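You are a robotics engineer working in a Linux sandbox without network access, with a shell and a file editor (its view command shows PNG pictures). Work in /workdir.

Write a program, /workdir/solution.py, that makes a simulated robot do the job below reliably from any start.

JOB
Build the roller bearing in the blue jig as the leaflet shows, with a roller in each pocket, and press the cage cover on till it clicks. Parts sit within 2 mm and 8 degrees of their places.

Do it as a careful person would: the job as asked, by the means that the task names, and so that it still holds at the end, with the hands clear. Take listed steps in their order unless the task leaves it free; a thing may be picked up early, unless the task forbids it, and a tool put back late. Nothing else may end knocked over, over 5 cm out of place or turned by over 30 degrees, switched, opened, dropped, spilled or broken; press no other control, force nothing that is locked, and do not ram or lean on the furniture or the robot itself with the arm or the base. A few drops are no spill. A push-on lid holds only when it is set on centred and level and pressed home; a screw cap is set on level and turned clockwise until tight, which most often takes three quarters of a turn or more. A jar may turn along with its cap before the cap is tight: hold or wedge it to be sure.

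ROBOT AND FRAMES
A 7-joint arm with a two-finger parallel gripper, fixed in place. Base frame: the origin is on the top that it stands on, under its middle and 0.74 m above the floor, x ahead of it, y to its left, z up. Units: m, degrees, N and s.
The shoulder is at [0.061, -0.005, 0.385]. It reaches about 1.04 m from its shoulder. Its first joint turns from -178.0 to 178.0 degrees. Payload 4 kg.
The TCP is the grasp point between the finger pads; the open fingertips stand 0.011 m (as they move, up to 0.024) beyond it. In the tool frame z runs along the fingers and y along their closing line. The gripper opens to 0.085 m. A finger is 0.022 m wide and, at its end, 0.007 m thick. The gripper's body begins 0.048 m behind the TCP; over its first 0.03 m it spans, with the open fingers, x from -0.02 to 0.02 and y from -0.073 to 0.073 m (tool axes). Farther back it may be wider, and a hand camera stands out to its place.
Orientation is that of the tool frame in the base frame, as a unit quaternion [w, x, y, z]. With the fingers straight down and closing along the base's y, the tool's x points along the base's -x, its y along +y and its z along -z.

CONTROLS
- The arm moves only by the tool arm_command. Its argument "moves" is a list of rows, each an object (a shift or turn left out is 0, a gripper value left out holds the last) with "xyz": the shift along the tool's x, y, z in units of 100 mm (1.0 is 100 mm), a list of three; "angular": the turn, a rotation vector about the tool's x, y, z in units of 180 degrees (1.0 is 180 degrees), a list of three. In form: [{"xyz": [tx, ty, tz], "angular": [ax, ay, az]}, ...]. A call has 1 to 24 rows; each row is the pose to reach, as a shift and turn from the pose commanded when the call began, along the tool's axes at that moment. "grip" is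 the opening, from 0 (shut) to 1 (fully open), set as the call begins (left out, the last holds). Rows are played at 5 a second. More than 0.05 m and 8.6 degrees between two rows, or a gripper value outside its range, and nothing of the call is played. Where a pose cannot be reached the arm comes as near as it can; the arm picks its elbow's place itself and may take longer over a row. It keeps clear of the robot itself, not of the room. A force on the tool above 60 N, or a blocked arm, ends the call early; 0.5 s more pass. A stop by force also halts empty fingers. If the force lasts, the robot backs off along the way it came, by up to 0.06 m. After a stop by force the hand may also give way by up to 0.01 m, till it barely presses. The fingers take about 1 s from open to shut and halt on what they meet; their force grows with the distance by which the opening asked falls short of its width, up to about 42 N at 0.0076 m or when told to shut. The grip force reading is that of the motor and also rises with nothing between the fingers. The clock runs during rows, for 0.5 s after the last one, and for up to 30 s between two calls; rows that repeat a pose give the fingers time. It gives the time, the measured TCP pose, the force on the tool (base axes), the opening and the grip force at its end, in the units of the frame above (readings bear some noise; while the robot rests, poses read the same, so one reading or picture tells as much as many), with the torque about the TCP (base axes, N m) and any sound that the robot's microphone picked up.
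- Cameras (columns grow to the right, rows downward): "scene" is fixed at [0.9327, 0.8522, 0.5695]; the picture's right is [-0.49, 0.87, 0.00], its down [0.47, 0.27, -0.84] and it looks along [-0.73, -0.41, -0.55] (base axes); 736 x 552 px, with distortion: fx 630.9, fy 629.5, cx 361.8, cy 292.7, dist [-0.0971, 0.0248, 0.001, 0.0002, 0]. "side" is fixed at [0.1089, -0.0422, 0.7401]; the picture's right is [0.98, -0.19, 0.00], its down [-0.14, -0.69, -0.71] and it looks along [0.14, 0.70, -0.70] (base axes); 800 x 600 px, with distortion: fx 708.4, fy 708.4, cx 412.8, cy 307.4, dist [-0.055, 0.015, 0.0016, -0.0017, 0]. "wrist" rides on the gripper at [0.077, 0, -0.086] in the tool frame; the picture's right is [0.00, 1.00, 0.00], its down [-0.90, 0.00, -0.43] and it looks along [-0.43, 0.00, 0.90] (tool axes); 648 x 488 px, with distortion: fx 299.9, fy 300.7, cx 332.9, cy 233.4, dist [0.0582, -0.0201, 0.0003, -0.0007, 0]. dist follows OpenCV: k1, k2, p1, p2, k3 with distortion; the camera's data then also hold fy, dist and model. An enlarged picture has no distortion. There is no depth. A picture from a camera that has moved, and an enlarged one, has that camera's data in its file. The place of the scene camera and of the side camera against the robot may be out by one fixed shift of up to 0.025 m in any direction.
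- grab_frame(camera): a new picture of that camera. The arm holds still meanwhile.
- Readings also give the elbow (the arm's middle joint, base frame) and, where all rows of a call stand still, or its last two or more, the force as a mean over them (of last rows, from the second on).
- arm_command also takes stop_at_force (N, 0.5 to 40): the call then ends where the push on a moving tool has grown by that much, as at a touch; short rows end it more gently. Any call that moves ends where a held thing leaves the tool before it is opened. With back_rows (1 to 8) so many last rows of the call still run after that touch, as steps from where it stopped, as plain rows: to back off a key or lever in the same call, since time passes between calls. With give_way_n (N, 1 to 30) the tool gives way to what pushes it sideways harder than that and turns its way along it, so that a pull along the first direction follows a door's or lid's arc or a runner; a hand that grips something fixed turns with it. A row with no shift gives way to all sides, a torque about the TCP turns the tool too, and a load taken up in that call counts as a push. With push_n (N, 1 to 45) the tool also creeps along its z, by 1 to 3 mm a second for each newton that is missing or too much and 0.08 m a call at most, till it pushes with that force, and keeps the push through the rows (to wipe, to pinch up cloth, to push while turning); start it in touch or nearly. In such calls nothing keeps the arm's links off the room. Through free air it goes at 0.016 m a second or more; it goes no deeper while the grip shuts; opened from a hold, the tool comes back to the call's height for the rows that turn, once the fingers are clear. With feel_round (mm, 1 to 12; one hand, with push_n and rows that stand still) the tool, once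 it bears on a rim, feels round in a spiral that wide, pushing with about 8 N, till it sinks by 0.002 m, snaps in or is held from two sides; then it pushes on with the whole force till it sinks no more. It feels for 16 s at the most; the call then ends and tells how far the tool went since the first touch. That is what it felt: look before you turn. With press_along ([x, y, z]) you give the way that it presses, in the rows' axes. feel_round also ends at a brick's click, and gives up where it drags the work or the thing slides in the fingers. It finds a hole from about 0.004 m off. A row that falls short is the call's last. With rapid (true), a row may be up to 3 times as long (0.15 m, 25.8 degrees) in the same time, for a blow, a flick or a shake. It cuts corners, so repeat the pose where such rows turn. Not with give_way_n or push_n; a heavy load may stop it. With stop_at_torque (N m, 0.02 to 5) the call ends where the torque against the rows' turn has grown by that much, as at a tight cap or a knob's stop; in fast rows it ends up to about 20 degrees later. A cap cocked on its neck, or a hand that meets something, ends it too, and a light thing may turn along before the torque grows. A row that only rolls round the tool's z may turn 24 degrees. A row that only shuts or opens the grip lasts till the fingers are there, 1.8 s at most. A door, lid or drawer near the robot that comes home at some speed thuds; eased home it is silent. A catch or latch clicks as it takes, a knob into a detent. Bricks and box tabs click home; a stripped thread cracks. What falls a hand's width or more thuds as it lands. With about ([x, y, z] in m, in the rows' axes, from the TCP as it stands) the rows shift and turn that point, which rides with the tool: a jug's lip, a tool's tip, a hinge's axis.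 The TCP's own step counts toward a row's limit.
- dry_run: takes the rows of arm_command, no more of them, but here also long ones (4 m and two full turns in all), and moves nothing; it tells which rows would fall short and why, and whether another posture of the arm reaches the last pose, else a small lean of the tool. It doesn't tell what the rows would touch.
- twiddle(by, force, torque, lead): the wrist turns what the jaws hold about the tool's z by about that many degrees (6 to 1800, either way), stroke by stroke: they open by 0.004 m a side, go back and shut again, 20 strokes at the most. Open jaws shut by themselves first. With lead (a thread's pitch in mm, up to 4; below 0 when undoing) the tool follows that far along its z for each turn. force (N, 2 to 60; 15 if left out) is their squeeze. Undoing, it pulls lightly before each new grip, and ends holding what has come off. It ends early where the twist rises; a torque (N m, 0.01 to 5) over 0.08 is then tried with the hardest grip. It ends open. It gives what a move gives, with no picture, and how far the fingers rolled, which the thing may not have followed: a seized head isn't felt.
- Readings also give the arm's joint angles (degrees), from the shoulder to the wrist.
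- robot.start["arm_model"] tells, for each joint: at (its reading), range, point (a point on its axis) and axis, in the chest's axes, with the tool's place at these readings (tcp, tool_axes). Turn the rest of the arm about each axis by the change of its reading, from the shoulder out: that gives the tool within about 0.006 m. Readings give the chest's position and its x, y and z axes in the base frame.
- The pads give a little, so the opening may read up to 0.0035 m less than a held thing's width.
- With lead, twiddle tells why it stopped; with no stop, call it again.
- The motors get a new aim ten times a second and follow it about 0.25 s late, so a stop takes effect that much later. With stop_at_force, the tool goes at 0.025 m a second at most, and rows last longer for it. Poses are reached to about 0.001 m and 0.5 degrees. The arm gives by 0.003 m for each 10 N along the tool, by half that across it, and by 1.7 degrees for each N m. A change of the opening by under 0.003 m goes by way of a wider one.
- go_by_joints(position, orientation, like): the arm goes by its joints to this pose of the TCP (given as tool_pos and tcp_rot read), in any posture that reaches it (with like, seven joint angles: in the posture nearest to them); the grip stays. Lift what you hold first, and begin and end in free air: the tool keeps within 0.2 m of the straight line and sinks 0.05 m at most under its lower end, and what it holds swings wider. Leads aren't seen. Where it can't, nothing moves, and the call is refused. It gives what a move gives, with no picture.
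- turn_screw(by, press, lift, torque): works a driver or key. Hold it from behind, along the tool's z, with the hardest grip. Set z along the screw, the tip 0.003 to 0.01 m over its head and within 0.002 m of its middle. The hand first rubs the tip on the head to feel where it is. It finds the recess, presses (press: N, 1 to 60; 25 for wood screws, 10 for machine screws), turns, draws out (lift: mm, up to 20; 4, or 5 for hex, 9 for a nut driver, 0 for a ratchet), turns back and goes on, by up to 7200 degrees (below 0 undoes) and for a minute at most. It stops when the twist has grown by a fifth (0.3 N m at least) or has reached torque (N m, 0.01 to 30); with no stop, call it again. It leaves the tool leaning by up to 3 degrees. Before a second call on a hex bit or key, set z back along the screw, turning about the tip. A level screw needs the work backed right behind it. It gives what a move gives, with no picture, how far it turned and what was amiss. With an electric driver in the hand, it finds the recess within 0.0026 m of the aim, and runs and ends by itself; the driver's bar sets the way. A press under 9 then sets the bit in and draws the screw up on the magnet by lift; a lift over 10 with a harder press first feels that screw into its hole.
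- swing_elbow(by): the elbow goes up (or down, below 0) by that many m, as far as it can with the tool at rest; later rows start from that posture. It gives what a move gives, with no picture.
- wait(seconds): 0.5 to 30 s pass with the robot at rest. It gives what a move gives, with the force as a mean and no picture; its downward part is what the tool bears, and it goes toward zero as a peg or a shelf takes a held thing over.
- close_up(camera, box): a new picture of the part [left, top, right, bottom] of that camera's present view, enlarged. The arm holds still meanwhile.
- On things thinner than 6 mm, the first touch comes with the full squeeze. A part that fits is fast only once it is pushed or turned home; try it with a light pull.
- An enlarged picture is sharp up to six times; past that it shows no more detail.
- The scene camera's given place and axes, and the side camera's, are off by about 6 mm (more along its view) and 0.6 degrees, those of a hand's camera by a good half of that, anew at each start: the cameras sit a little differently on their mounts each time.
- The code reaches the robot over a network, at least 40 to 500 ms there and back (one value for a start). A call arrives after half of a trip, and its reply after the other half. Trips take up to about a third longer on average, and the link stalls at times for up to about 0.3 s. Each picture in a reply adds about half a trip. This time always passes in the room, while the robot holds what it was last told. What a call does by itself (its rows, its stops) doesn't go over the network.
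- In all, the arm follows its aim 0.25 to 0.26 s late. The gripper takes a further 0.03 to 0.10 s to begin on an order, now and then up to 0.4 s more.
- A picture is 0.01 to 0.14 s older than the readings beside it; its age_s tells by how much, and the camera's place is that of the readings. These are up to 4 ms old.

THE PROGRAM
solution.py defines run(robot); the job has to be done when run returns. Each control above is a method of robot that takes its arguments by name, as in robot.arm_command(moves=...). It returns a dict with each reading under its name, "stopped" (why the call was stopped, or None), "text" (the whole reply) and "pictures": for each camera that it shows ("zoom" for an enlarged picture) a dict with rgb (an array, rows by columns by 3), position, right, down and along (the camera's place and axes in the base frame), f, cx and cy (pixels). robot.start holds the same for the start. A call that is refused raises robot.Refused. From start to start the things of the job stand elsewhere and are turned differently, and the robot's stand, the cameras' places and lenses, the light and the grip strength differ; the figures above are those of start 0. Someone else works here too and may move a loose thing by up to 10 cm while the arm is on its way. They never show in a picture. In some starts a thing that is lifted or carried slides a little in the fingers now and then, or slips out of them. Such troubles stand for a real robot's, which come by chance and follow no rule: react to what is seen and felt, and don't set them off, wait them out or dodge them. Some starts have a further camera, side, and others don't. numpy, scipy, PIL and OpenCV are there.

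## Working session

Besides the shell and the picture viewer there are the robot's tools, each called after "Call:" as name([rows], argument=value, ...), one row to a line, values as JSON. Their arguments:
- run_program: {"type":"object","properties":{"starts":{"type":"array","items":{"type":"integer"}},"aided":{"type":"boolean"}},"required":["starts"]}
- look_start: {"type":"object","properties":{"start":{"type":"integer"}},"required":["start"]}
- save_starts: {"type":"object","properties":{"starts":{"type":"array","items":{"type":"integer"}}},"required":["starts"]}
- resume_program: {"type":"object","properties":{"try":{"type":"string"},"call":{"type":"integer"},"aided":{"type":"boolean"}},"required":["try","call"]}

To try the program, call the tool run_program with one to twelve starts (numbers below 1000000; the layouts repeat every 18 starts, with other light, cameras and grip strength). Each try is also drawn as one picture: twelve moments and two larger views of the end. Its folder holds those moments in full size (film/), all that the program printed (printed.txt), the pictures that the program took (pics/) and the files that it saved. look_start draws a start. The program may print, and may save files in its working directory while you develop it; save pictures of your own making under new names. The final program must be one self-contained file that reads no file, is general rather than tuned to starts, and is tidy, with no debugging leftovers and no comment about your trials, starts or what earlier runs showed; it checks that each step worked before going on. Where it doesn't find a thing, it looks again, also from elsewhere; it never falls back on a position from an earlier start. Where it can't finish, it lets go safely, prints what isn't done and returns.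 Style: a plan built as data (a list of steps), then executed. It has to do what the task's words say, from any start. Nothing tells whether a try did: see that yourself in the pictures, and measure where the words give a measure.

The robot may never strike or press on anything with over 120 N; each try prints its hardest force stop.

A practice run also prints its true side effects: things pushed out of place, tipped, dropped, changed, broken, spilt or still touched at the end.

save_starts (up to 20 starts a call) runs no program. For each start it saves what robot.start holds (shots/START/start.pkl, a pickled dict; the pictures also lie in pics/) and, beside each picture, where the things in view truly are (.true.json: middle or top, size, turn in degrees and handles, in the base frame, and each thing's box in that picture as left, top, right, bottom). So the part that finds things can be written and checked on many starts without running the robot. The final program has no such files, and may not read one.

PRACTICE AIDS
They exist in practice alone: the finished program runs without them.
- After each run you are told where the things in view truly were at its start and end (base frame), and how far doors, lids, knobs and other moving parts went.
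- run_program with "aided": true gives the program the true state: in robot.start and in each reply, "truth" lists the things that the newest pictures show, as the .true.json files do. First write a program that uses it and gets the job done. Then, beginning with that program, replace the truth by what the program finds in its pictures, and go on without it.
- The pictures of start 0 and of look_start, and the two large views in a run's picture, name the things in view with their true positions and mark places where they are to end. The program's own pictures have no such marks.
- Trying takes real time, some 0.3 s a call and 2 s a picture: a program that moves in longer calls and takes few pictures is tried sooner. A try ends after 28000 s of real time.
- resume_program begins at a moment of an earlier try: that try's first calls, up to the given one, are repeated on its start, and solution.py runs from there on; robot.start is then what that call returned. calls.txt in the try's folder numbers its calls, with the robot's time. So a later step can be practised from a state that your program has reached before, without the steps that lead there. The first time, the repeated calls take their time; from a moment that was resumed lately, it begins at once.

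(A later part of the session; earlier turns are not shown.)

View /tmp/a.png

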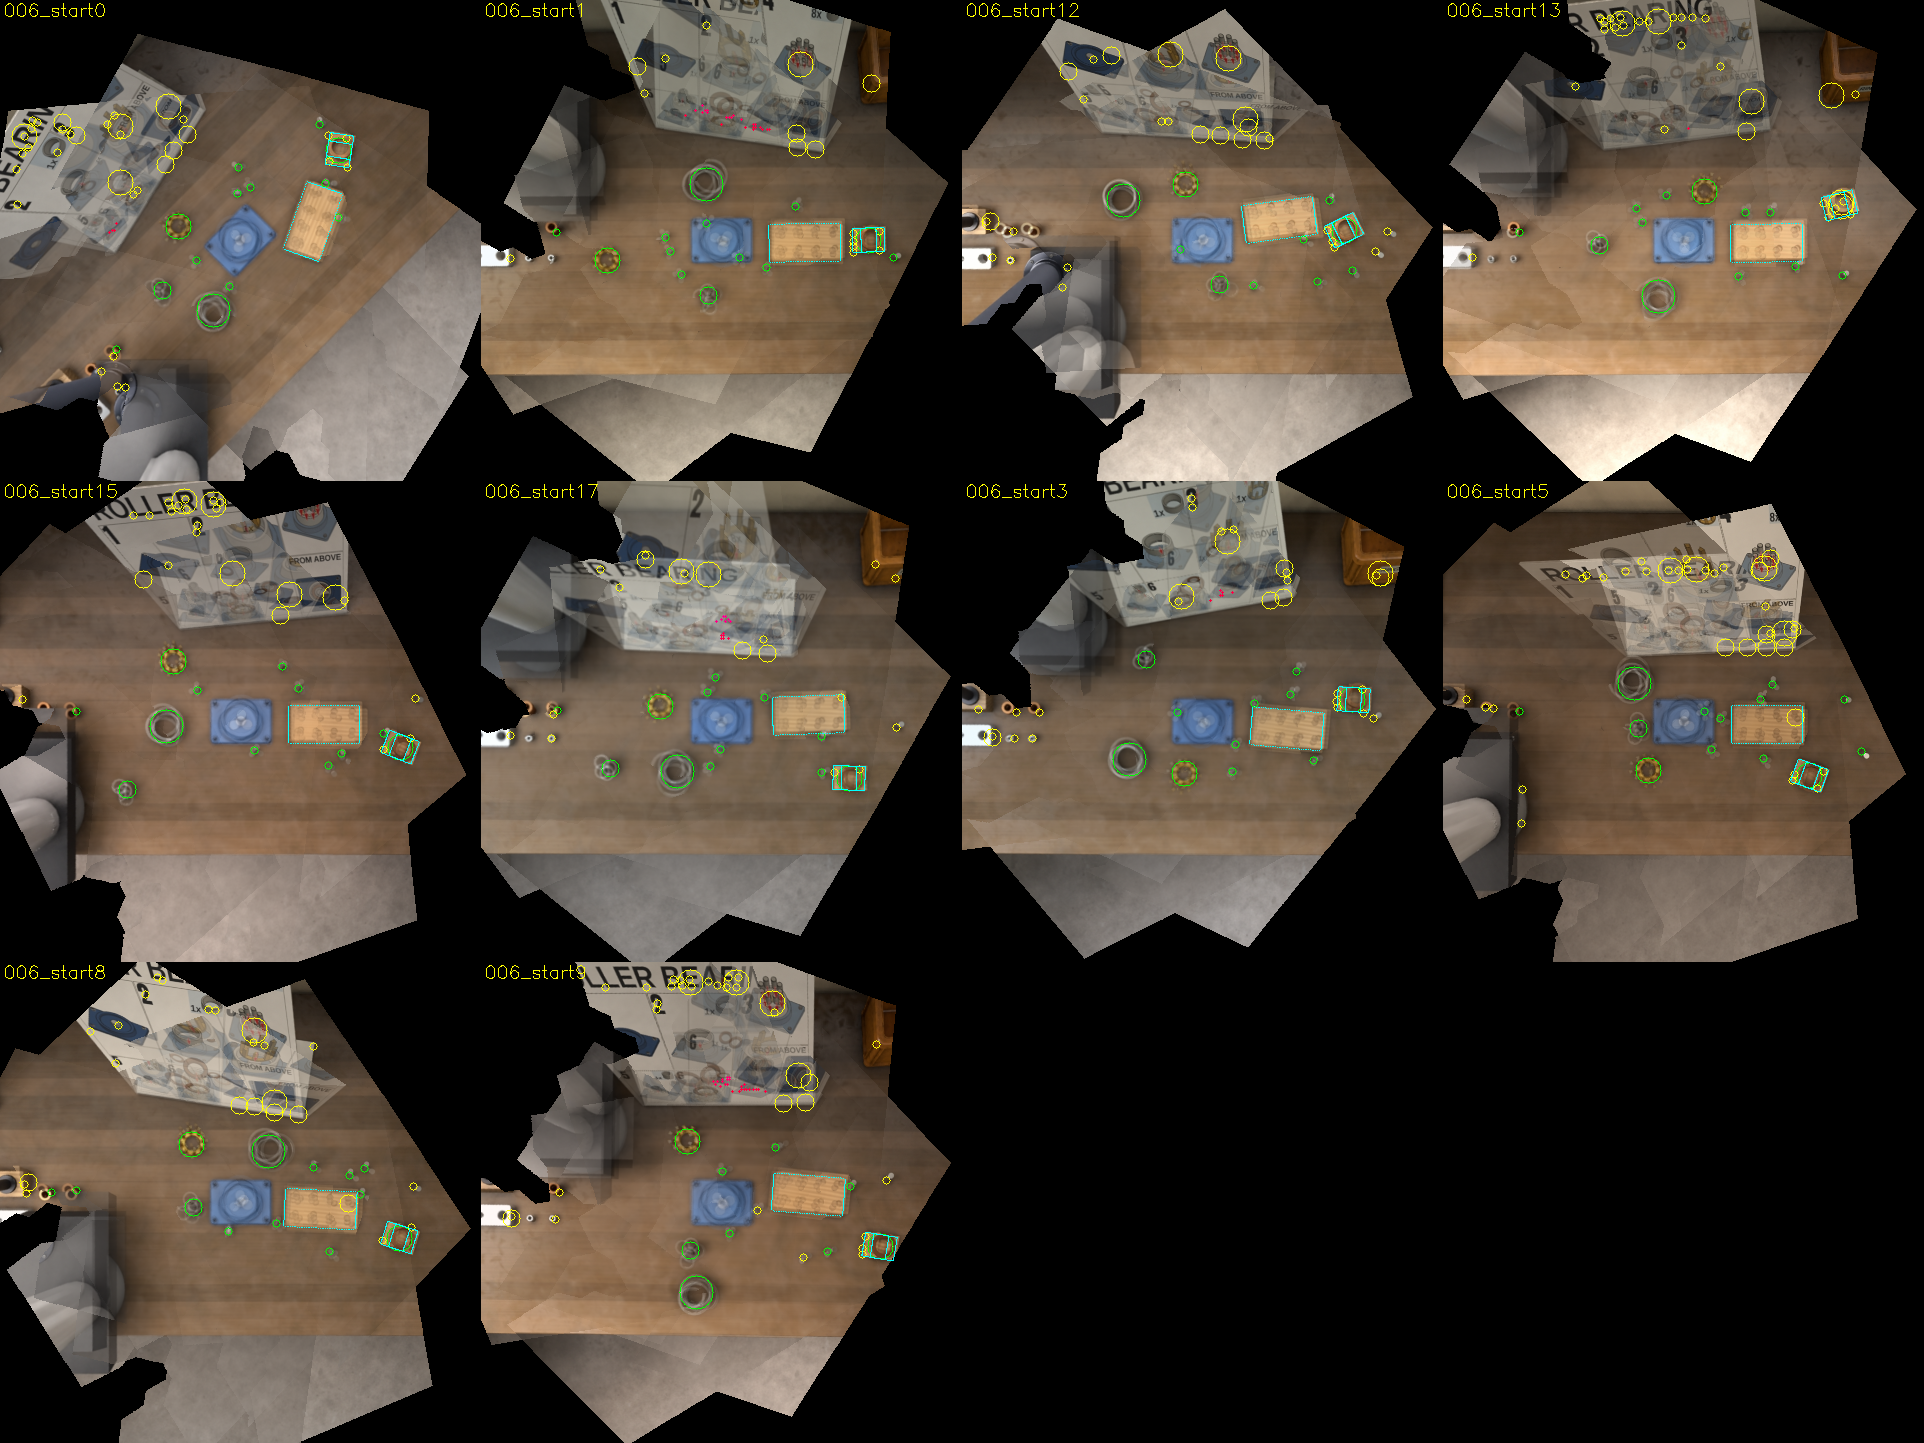

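```bash
cd /workdir; ls; ls dev runs; wc -l dev/*; cat dev/a_core.py
```

```text
dev
pics
runs
shots
solution.py
start0
dev:
a_core.py
b_parts.py
c_jig.py
d_bench.py
e1.py
e2.py
e3.py
ld.py
lib0.py
mont.py
off.py
t_calib.py.txt
t_surv.py.txt
z_dev.py

runs:
002_start0
003_start0
004_start0
005_start0
005_start15
005_start8
006_start0
006_start1
006_start12
006_start13
006_start15
006_start17
006_start3
006_start5
006_start8
006_start9
  310 dev/a_core.py
  272 dev/b_parts.py
   85 dev/c_jig.py
  202 dev/d_bench.py
   31 dev/e1.py
   36 dev/e2.py
   40 dev/e3.py
   19 dev/ld.py
   47 dev/lib0.py
    8 dev/mont.py
   32 dev/off.py
   18 dev/t_calib.py.txt
   21 dev/t_surv.py.txt
   46 dev/z_dev.py
 1167 total
"""Builds the roller bearing in the blue jig: outer ring, cage, eight rollers, inner ring, cover.

The hand camera is calibrated on the jig. Each part is then found, measured from close by, gripped,
measured again in the fingers, lowered into its place under a force guard and checked there.
Lengths are in metres and angles in radians.
"""
from dataclasses import dataclass, replace
from itertools import combinations, product

import cv2
import numpy as np
from scipy import ndimage
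from scipy.optimize import least_squares
from scipy.spatial import cKDTree
from scipy.spatial.transform import Rotation

MM = 0.001
DEG = np.pi / 180
X, Y, Z = np.eye(3)


class Trouble(Exception):
    """An attempt did not work out."""


# ---------------------------------------------------------------- geometry

def norm(v):
    return np.linalg.norm(v, axis=-1)


def unit(v):
    return v / np.maximum(norm(v), 1e-12)[..., None]


def wrap(angle, period=2 * np.pi):
    return (angle + period / 2) % period - period / 2


def heading(angle):
    """The level unit vector (or vectors) at this angle."""
    return np.stack([np.cos(angle), np.sin(angle), np.zeros(np.shape(angle))], -1)


def bearing_of(v):
    return np.arctan2(v[..., 1], v[..., 0])


def at_height(point, z):
    return np.array([point[0], point[1], z])


def apart(a, b):
    """Distance as seen from above."""
    return norm((a - b)[..., :2])


def turn(vector):
    return Rotation.from_rotvec(vector).as_matrix()


def swing(a, b):
    """The smallest rotation vector that takes the unit vector a to b."""
    axis = np.cross(a, b)
    return unit(axis) * np.arctan2(norm(axis), a @ b)


def tool_axes(yaw, tilt=0.0):
    """Fingers down and the camera towards yaw; tilt swings the fingertips that way."""
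    return turn(yaw * Z) @ turn(-tilt * Y) @ np.diag([1.0, -1.0, -1.0])


def lean_and_yaw(axes):
    lean = swing(-Z, axes[:, 2])
    return lean, bearing_of(turn(-lean) @ axes[:, 0])


# ---------------------------------------------------------------- the arm

FULL_OPENING = 85 * MM
FINGER_HALF_WIDTH = 11 * MM


def fingertip(opening):
    """How far the fingertips stand beyond the TCP: they ride on a parallelogram linkage."""
    return np.sqrt((57.5 * MM) ** 2 - (opening / 2 - 5.5 * MM) ** 2) - 33.1 * MM


def hand_boxes(opening):
    """The hand as boxes (lowest corner, highest corner) in the tool frame; the fingers come first."""
    pad, tip = opening / 2 / MM, fingertip(opening) / MM
    finger = [((-11, pad, tip - 16), (11, pad + 7.5, tip)),
              ((-11, pad, tip - 38), (11, pad + 15, tip - 16)),
              ((-20, max(pad - 12, 0), -78), (20, min(pad + 45, 73), tip - 38))]
    boxes = []
    for (x0, y0, z0), (x1, y1, z1) in finger:
        boxes += [((x0, y0, z0), (x1, y1, z1)), ((x0, -y1, z0), (x1, -y0, z1))]
    boxes += [((-22, -45, -78), (22, 45, -48)),
              ((-42, -45, -150), (42, 45, -78)),
              ((-60, -22, -135), (-30, 22, -82)),
              ((65, -16, -122), (103, 16, -80)),
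              ((40, -48, -185), (88, 48, -135)),
              ((-48, -48, -350), (48, 48, -150))]
    return np.array(boxes) * MM


class Arm:
    """Moves the tool to poses in the base frame and keeps the latest readings."""

    def __init__(self, robot):
        self.robot = robot
        model = robot.start["arm_model"]
        chest = np.array(robot.start["chest position"])
        shoulder, elbow, wrist = (np.array(model["point"][i]) for i in (1, 3, 5))
        self.shoulder = chest + shoulder @ np.array(robot.start["chest axes"])
        self.hand_length = norm(wrist - model["tcp"])
        upper, lower = norm(elbow - shoulder), norm(wrist - elbow)
        bends = np.array([model["range"][3][1] - 5, model["range"][3][0] + 16]) * DEG
        self.span = np.sqrt(upper ** 2 + lower ** 2 + 2 * upper * lower * np.cos(bends))
        self.read(robot.start)
        self.aim, self.aim_axes = self.position, self.axes

    def read(self, reply):
        w, x, y, z = reply["tcp_rot"]
        self.position = np.array(reply["tool_pos"])
        self.axes = Rotation.from_quat([x, y, z, w]).as_matrix()
        self.opening = reply["grip_width"]
        self.reply = reply
        return reply

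    def azimuth(self, point):
        return bearing_of(point - self.shoulder)

    def overreach(self, point, axes):
        """How much too far from the shoulder (below zero: too near) the wrist would be."""
        distance = norm(point - self.hand_length * axes[:, 2] - self.shoulder)
        return distance - np.clip(distance, *self.span)

    def roll(self, point, axes):
        """About what the last joint reads at this pose."""
        return wrap(lean_and_yaw(axes)[1] - self.azimuth(point))

    def reaches(self, point, axes):
        return self.overreach(point, axes) == 0 and abs(self.roll(point, axes)) < 140 * DEG

    def leaned(self, point, axes, ahead=0.0):
        """The pose with `point` so far ahead of the TCP, leaned no more than the reach demands."""
        outward = np.cross(heading(self.azimuth(point)), Z)
        for _ in range(70):
            excess = self.overreach(point - ahead * axes[:, 2], axes)
            if excess == 0:
                break
            axes = turn(np.sign(excess) * DEG * outward) @ axes
        return point - ahead * axes[:, 2], axes

    def rows(self, poses):
        back = self.aim_axes.T
        return [{"xyz": (back @ (point - self.aim) * 10).tolist(),
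                 "angular": (Rotation.from_matrix(back @ axes).as_rotvec() / np.pi).tolist()}
                for point, axes in poses]

    def path(self, goals, step):
        """Poses along straight lines through the goals, never rolling through the wrist's stop."""
        point, axes = self.aim, self.aim_axes
        joint = self.reply["joint angles"][6] * DEG
        roll = joint + wrap(self.roll(point, axes) - joint)
        poses = []
        for goal, goal_axes in goals:
            (lean, yaw), (goal_lean, _) = lean_and_yaw(axes), lean_and_yaw(goal_axes)
            goal_roll = self.roll(goal, goal_axes)
            spin = goal_roll - roll + wrap(self.azimuth(goal) - self.azimuth(point))
            count = int(max(norm(goal - point) / step, abs(spin) / (8 * DEG))) + 1
            while True:
                leg = [self.leaned(point + t * (goal - point),
                                   turn(lean + t * (goal_lean - lean)) @ tool_axes(yaw + t * spin))
                       for t in np.arange(1, count) / count] + [(goal, goal_axes)]
                turns = Rotation.from_matrix([axes] + [a for _, a in leg])
                if (turns[1:] * turns[:-1].inv()).magnitude().max() < 8.4 * DEG or count > 150:
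                    break
                count += 1 + count // 8
            poses += leg
            point, axes, roll = goal, goal_axes, goal_roll
        return poses

    def play(self, poses, **options):
        """Plays the poses; tells whether all were played."""
        for first in range(0, len(poses), 24):
            chunk = poses[first:first + 24]
            reply = self.read(self.robot.arm_command(moves=self.rows(chunk), **options))
            self.aim, self.aim_axes = chunk[-1]
            if reply["stopped"] or "push_n" in options:
                self.aim, self.aim_axes = self.position, self.axes
                return not reply["stopped"]
            # The commanded pose is not reported, so its estimate is drawn towards the readings.
            slant = Rotation.from_matrix(self.axes @ self.aim_axes.T).as_rotvec()
            self.aim = self.aim + 0.3 * (self.position - self.aim)
            self.aim_axes = turn(0.3 * slant) @ self.aim_axes
        return True

    def move(self, *goals, step=45 * MM, opening=None):
        """Goes through free air."""
        options = {} if opening is None else {"grip": min(opening / FULL_OPENING, 1.0)}
        if not self.play(self.path(goals, step), **options):
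            raise Trouble(f"the arm was stopped ({self.reply['stopped']})")
        if norm(self.position - goals[-1][0]) > 8 * MM:
            self.aim, self.aim_axes = self.position, self.axes
            raise Trouble("the arm fell short of its pose")

    def travel(self, point, axes, height, **options):
        """Goes to the pose, crossing the bench with the TCP no lower than `height`."""
        goals = [(point, axes)]
        if point[2] < height - 5 * MM:
            goals.insert(0, self.leaned(at_height(point, height), axes))
        if self.aim[2] < height - 5 * MM:
            goals.insert(0, self.leaned(at_height(self.aim, height), self.aim_axes))
        self.move(*goals, **options)

    def feel(self, point, step=1.5 * MM, force=4.0):
        """Goes slowly to the point and stops at a touch; tells whether the way was free."""
        count = int(norm(point - self.aim) / step) + 1
        line = np.linspace(self.aim, point, count + 1)[1:]
        return self.play([(p, self.aim_axes) for p in line], stop_at_force=force)

    def grip(self, opening):
        self.read(self.robot.arm_command(moves=[{"xyz": [0, 0, 0]}], grip=min(opening / FULL_OPENING, 1.0)))


# ---------------------------------------------------------------- cameras

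class View:
    """A picture without distortion, the pose of its camera, and which pixels show the room."""

    def __init__(self, picture, position=None, axes=None):
        self.position = np.array(picture["position"]) if position is None else position
        self.axes = camera_axes(picture) if axes is None else axes
        self.focal = np.array([picture["f"], picture.get("fy", picture["f"])])
        self.centre = np.array([picture["cx"], picture["cy"]])
        self.rgb = np.asarray(picture["rgb"], np.float32)
        self.valid = np.ones(self.rgb.shape[:2], np.float32)
        if picture.get("dist") is not None:
            matrix = np.vstack([np.column_stack([np.diag(self.focal), self.centre]), Z])
            self.rgb, self.valid = (cv2.undistort(image, matrix, np.array(picture["dist"], float))
                                    for image in (self.rgb, self.valid))

    def project(self, points):
        local = (points - self.position) @ self.axes
        return local[..., :2] / np.maximum(local[..., 2:], MM) * self.focal + self.centre

    def rays(self, pixels):
        flat = (pixels - self.centre) / self.focal
        return unit(flat @ self.axes[:, :2].T + self.axes[:, 2])

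    def on_plane(self, pixels, z):
        rays = self.rays(pixels)
        return self.position + rays * (z - self.position[2]) / np.minimum(rays[..., 2:], -0.01)

    def pixel_size(self, point):
        return (point - self.position) @ self.axes[:, 2] / self.focal[0]

    def hide(self, corners):
        """Marks what lies behind the hull of these points as not seen."""
        pixels = np.clip(self.project(corners), -2e4, 2e4).astype(np.int32)
        cv2.fillConvexPoly(self.valid, cv2.convexHull(pixels), 0)

    def sample(self, points):
        """The colours at a two-dimensional array of points, and which of the points are seen."""
        pixels = np.clip(self.project(points), -9, 9999).astype(np.float32)
        colours = cv2.remap(self.rgb, pixels, None, cv2.INTER_LINEAR, borderMode=cv2.BORDER_REPLICATE)
        return colours, cv2.remap(self.valid, pixels, None, cv2.INTER_LINEAR) > 0.99


def camera_axes(picture):
    return Rotation.from_matrix(np.column_stack([picture[k] for k in ("right", "down", "along")])).as_matrix()


def level_grid(centre, half, step):
    """A level square of points round the centre; columns run along x and rows along y."""
    line = np.arange(-round(half / step), round(half / step) + 1) * step
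    return centre + line[None, :, None] * X + line[:, None, None] * Y


class HandCamera:
    """The wrist camera, placed by the tool's readings and its own mount."""

    def __init__(self, arm):
        self.arm = arm
        self.lens = arm.robot.start["pictures"]["wrist"]
        self.offset = (self.lens["position"] - arm.position) @ arm.axes
        self.mount = arm.axes.T @ camera_axes(self.lens)

    def placed(self, picture):
        arm = self.arm
        view = View(picture, arm.position + arm.axes @ self.offset, arm.axes @ self.mount)
        for low, high in hand_boxes(arm.opening)[:7]:
            corners = np.array(list(product(*zip(low - 0.7 * MM, high + 0.7 * MM))))
            view.hide(arm.position + corners @ arm.axes.T)
        return view

    def whole(self):
        return self.placed(self.arm.robot.grab_frame(camera="wrist")["pictures"]["wrist"])

    def close_up(self, point, radius):
        """An enlarged picture of what lies within the radius of the point."""
        view = self.placed(self.lens)
        size = np.array(view.valid.shape[::-1])
        half = size * np.clip(radius / view.pixel_size(point) / size[1], 1 / 12, 0.49)
        middle = np.clip(view.project(point), half, size - half)
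        box = [int(v) for v in (*(middle - half), *(middle + half))]
        return self.placed(self.arm.robot.close_up(camera="wrist", box=box)["pictures"]["zoom"])
```

```bash
cd /workdir; cat dev/b_parts.py
```

```text
# ---------------------------------------------------------------- the parts and how they look

@dataclass(frozen=True)
class Kind:
    name: str
    radius: float
    height: float
    face: tuple = ()         # inner and outer radius of a round part's flat top
    seat: float = 0.0        # height of its foot in the finished bearing
    bite: float = 0.0        # how far down from its top the fingers hold it
    tint: tuple = (1, 0, 0)  # mix of log red, green and blue in which its top stands out
    sides: tuple = ()        # length and width of a rectangular thing


OUTER_RING = Kind("outer ring", 39.8 * MM, 28 * MM, (34.1 * MM, 38.85 * MM), 20 * MM, 16 * MM, (0, 0.3, 0.7))
CAGE = Kind("cage", 29.1 * MM, 24 * MM, (22.45 * MM, 29.1 * MM), 20 * MM, 6 * MM, (0.3, 1.2, -1.2))
ROLLER = Kind("roller", 7 * MM, 20 * MM, (0, 6.1 * MM), 24 * MM, 8 * MM, (0.2, 0.3, 0.5))
INNER_RING = Kind("inner ring", 18.6 * MM, 33 * MM, (13.4 * MM, 16.85 * MM), 20 * MM, 8 * MM, (0, 0.3, 0.7))
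COVER = Kind("cage cover", 29.1 * MM, 6 * MM, (20.15 * MM, 28.65 * MM), 44 * MM, 4.5 * MM, (3.5, -3, 0))
JIG = Kind("jig", 90 * MM, 8 * MM, sides=(146 * MM, 106 * MM))
BOARD = Kind("drilled board", 102 * MM, 16 * MM, sides=(179 * MM, 95 * MM))
BLOCK = Kind("ribbed block", 50 * MM, 6 * MM, sides=(80 * MM, 60 * MM))
RIBS = Kind("ribs of the block", 35 * MM, 14 * MM, sides=(38 * MM, 60 * MM))
NEST = Kind("nest of the jig", 50 * MM, 25 * MM)
BOLT = Kind("bolt of the jig", 6.5 * MM, 13 * MM)
POCKETS = 8
POCKET_ANGLE = 2 * np.pi / POCKETS
PITCH_RADIUS = 25.85 * MM
POCKET_RADIUS = 7.3 * MM
CHAMFER = 0.9 * MM


@dataclass(eq=False)
class Part:
    """A part's middle and axes; its own z runs along its axis."""
    kind: Kind
    centre: np.ndarray
    axes: np.ndarray
    match: float = 0.0

    @property
    def axis(self):
        return self.axes[:, 2]

    @property
    def lying(self):
        return abs(self.axis[2]) < 0.7

    @property
    def foot(self):
        return self.centre - self.axis * self.kind.height / 2

    @property
    def half_height(self):
        return abs(self.axis[2]) * self.kind.height / 2 + norm(self.axis[:2]) * self.kind.radius

    def place(self, points):
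        """Takes points measured from its foot, along its axes, to the base frame."""
        return self.foot + points @ self.axes.T

    def beside(self, points):
        """How far the points are from its outline, seen from above; below zero inside."""
        if self.kind.sides:
            return (np.abs((points - self.centre) @ self.axes[:, :2]) - np.array(self.kind.sides) / 2).max(-1)
        return apart(points, self.centre) - (self.kind.height * 0.6 if self.lying else self.kind.radius)

    def carried(self, position, axes):
        """Takes it from the frame of this pose to the base frame."""
        return replace(self, centre=position + axes @ self.centre, axes=axes @ self.axes)

    def relative_to(self, position, axes):
        return self.carried(-position @ axes, axes.T)


def standing(kind, foot, yaw=0.0):
    return Part(kind, foot + kind.height / 2 * Z, turn(yaw * Z))


def lying(kind, foot, yaw):
    return Part(kind, foot + kind.radius * Z, turn(yaw * Z) @ turn(90 * DEG * Y))


def spokes(count):
    return heading(np.arange(count) * 2 * np.pi / count)


def face_edges(kind):
    """Points, outward normals and tangents along the edges of the flat top, in the part's frame."""
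    if kind.sides:
        normals = np.repeat(spokes(4), 40, axis=0)
        tangents = np.cross(Z, normals)
        along = np.tile(np.linspace(-0.95, 0.95, 40), 4)[:, None]
        return (normals + along * tangents + Z) * [*kind.sides, kind.height] / 2, normals, tangents
    inner, outer = kind.face
    out = spokes(48 if kind is ROLLER else 192 if kind is CAGE else 96)
    points, normals = out * outer, out
    if inner:
        points, normals = np.vstack([points, out * inner]), np.vstack([out, -out])
    if kind is CAGE:
        pockets = PITCH_RADIUS * spokes(POCKETS)
        solid = norm(points[:, None] - pockets).min(1) > POCKET_RADIUS + 0.5 * MM
        walls = (pockets[:, None] + POCKET_RADIUS * spokes(48)).reshape(-1, 3)
        within = (norm(walls) > inner + 0.5 * MM) & (norm(walls) < outer - 0.5 * MM)
        points = np.vstack([points[solid], walls[within]])
        normals = np.vstack([normals[solid], -np.tile(spokes(48), (POCKETS, 1))[within]])
    return points + kind.height / 2 * Z, normals, np.cross(Z, normals)


def mantle_edges(kind, eye):
    """The same round the piece of the part's mantle that is seen from the eye."""
    half = kind.height / 2 - CHAMFER
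    spread = np.arccos(min(kind.radius / norm(eye[:2]), 1))
    arc = heading(bearing_of(eye) + spread * np.linspace(-0.9, 0.9, 20))
    line = np.linspace(-half, half, 20)[:, None] * Z
    edges = []
    for end in (-1, 1):
        side = heading(bearing_of(eye) + end * spread)
        outward = unit(np.cross(unit(eye), np.cross(Z, arc))) * end
        edges.append((kind.radius * arc + end * half * Z, outward, np.cross(Z, arc)))
        edges.append((kind.radius * side + line, np.tile(side, (20, 1)), np.tile(Z, (20, 1))))
    return tuple(np.vstack(column) for column in zip(*edges))


def edges_of(part, view, body=False):
    """The edges by which the part is measured in this view, in the base frame."""
    eye = (view.position - part.centre) @ part.axes
    sets = [mantle_edges(part.kind, eye)] if body else []
    if not body or abs(unit(eye)[2]) > 0.35:
        flip = np.array([1, 1, -1 if body and eye[2] < 0 else 1])
        sets.append([column * flip for column in face_edges(part.kind)])
    points, normals, tangents = (np.vstack(column) @ part.axes.T for column in zip(*sets))
    return points + part.centre, normals, tangents


def stamp(offsets, weights, step):
    """A correlation kernel with the weights spread round these level offsets."""
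    half = int(np.abs(offsets[:, :2]).max() / step) + 2
    kernel = np.zeros((2 * half + 1, 2 * half + 1), np.float32)
    cell, share = np.divmod(offsets[:, :2] / step + half, 1)
    for corner in product((0, 1), repeat=2):
        column, row = (cell + corner).astype(int).T
        np.add.at(kernel, (row, column), weights * np.prod(1 - np.abs(share - corner), 1) / len(offsets))
    return kernel


def correlate(images, offsets, weights, step):
    return sum(cv2.filter2D(image.astype(np.float32), -1, stamp(offsets, weight, step), borderType=cv2.BORDER_CONSTANT)
               for image, weight in zip(images, weights))


def gradients(image):
    return cv2.Scharr(image, -1, 1, 0, scale=1 / 32), cv2.Scharr(image, -1, 0, 1, scale=1 / 32)


def tinted(colours, kind):
    return np.log(colours + 12) @ np.array(kind.tint, np.float32)


def edge_field(colours, kind):
    """The way in which the kind's tint falls off, of nearly unit length at any clear edge."""
    slope = np.array(gradients(tinted(colours, kind)))
    return -slope / (np.hypot(*slope) + 0.04)


def face_map(view, kind, grid, step):
    """How much the top of such a part shows at each point of the grid, and how much of it is in view."""
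    colours, seen = view.sample(grid)
    if kind is CAGE:
        offsets = np.vstack([radius * MM * spokes(64) for radius in (23, 27, 9, 40)])
        score = np.minimum(correlate([tinted(colours, kind)], offsets, [np.repeat([2, 2, -2, -2], 64)], step), 1)
    else:
        offsets, normals, _ = face_edges(kind)
        score = correlate(edge_field(colours, kind), offsets, normals.T, step)
    return score, correlate([seen], offsets, [1], step)


def steel_map(view, kind, grid, step):
    """The same for any small patch that is paler than all round it, as a lying part is."""
    colours, seen = view.sample(grid)
    pale = cv2.GaussianBlur(np.log(colours.min(2) + 12), (0, 0), 0.35 * kind.radius / step)
    width = int(2.6 * kind.radius / step) | 1
    score = cv2.morphologyEx(pale, cv2.MORPH_TOPHAT, cv2.getStructuringElement(cv2.MORPH_ELLIPSE, (width, width)))
    offsets = 0.85 * kind.height * spokes(48)
    around = cv2.dilate(score, (stamp(offsets, 1, step) > 0).astype(np.uint8))
    return np.tanh(1.5 * (score - 0.5 * around)), correlate([seen], offsets, [1], step)


def peaks(views, scorer, kind, centre, half, step=1.5 * MM):
    """The places on a level square where the views together score best, as (score, point)."""
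    grid = level_grid(centre, half, step).astype(np.float32)
    total, weights = np.zeros((2, *grid.shape[:2]))
    for view in views:
        coarse = view.sample(grid[::8, ::8])[1] & (unit(view.position - grid[::8, ::8])[..., 2] > 0.6)
        if coarse.any():
            window = tuple(slice(max(8 * i.min() - 8, 0), 8 * i.max() + 9) for i in np.nonzero(coarse))
            score, seen = scorer(view, kind, grid[window], step)
            weight = (seen > 0.97) * unit(view.position - grid[window])[..., 2] ** 3
            total[window] += weight * score
            weights[window] += weight
    score = total / (weights + 0.4)
    best = (score == ndimage.maximum_filter(score, int(2 * kind.radius / step))) & (score > 0.1)
    return sorted(zip(score[best], grid[best].astype(float)), key=lambda peak: -peak[0])


def slide(views, guesses, reach, body=False, step=0.3 * MM):
    """Slides guesses that share one middle over a level square and returns the best match."""
    kind, centre = guesses[0].kind, guesses[0].centre
    level = centre[2] + (0 if body else kind.height / 2)
    grid = level_grid(at_height(centre, level), reach + kind.radius + (kind.height if body else 2 * MM), step)
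    scores = np.zeros((len(guesses), *grid.shape[:2]))
    for view in views:
        colours, seen = view.sample(grid)
        gx, gy = gradients(np.log(cv2.GaussianBlur(colours, (0, 0), 0.8) + 12))
        xx, yy, xy = (gx * gx).sum(2), (gy * gy).sum(2), (gx * gy).sum(2)
        scale = seen / (xx + yy + 0.08 * np.sqrt(xx + yy) + 1e-5)
        for score, guess in zip(scores, guesses):
            points, _, tangents = edges_of(guess, view, body)
            flat = view.on_plane(view.project(points), level)
            angle = 2 * bearing_of(view.on_plane(view.project(points + 0.1 * MM * tangents), level) - flat)
            score -= correlate([(xx - yy) * scale, 2 * xy * scale], flat - centre,
                               [np.cos(angle), np.sin(angle)], step) / len(views)
    scores[:, apart(grid, centre) > reach] = -1
    index, row, column = np.unravel_index(scores.argmax(), scores.shape)
    return replace(guesses[index], centre=at_height(grid[row, column], centre[2]), match=scores.max())


def nearest_edges(view, points, normals, window):
    """Along each normal: the way to the clearest edge within the window, its strength, and if it is in view."""
    step = min(0.5 * view.pixel_size(points.mean(0)), window / 4)
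    ways = np.arange(-int(window / step) - 4, int(window / step) + 5) * step
    colours, seen = view.sample(points[:, None] + ways[:, None] * normals[:, None])
    slope = norm(ndimage.gaussian_filter1d(colours, 1.5, axis=1, order=1))
    slope *= view.pixel_size(points.mean(0)) / step / (colours.mean((1, 2))[:, None] + 25)
    crest = (slope >= np.roll(slope, 1, 1)) & (slope > np.roll(slope, -1, 1)) & (np.abs(ways) <= window)
    best = np.clip((slope * crest * (1 - 0.5 * (ways / window) ** 2)).argmax(1), 1, len(ways) - 2)
    each = np.arange(len(points))
    before, peak, after = (slope[each, best + i] for i in (-1, 0, 1))
    between = np.clip((after - before) / np.maximum(4 * peak - 2 * before - 2 * after, 1e-9), -1, 1)
    return ways[best] + step * between, peak * crest[each, best], seen[each, best] & seen[:, len(ways) // 2]


def refine(views, part, slack, frame=np.eye(3), body=False, windows=(1.2, 0.8, 0.5, 0.4)):
    """Fits the part's pose to the edges in the views.

    `slack` is how far it may be off along (mm) and about (degrees) the frame's axes. The match is
    the share of its visible edges that are found where the pose has them.
    """
    slack = np.array(slack) * np.repeat([MM, DEG], 3)
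    spent = np.zeros(6)
    for window in windows:
        slopes, misses, trust = [], [], []
        for view in views:
            points, normals, tangents = edges_of(part, view, body)
            way, strength, seen = nearest_edges(view, points, normals, window * MM)
            across = unit(np.cross(points - view.position, tangents))
            slopes.append(np.hstack([across @ frame, np.cross(points - part.centre, across) @ frame])[seen] * slack)
            misses.append((way * np.sum(across * normals, 1))[seen])
            trust.append(np.clip((strength[seen] - 0.015) / 0.04, 0, 1))
        slopes, misses, trust = np.vstack(slopes), np.concatenate(misses), np.concatenate(trust)
        if len(misses) < 12:
            return replace(part, match=0.0)
        change = np.zeros(6)
        for spread in np.geomspace(window / 2, 0.07, 8) * MM:
            weight = trust / (1 + ((misses - slopes @ change) / spread) ** 2) / (0.2 * MM) ** 2
            change = np.linalg.solve(slopes.T * weight @ slopes + np.eye(6), slopes.T * weight @ misses - spent)
        spent += change
        shift, spin = (change * slack).reshape(2, 3) @ frame.T
        match = np.mean(trust * (np.abs(misses - slopes @ change) < 0.15 * MM))
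        part = Part(part.kind, part.centre + shift, turn(spin) @ part.axes, match)
    return part
```

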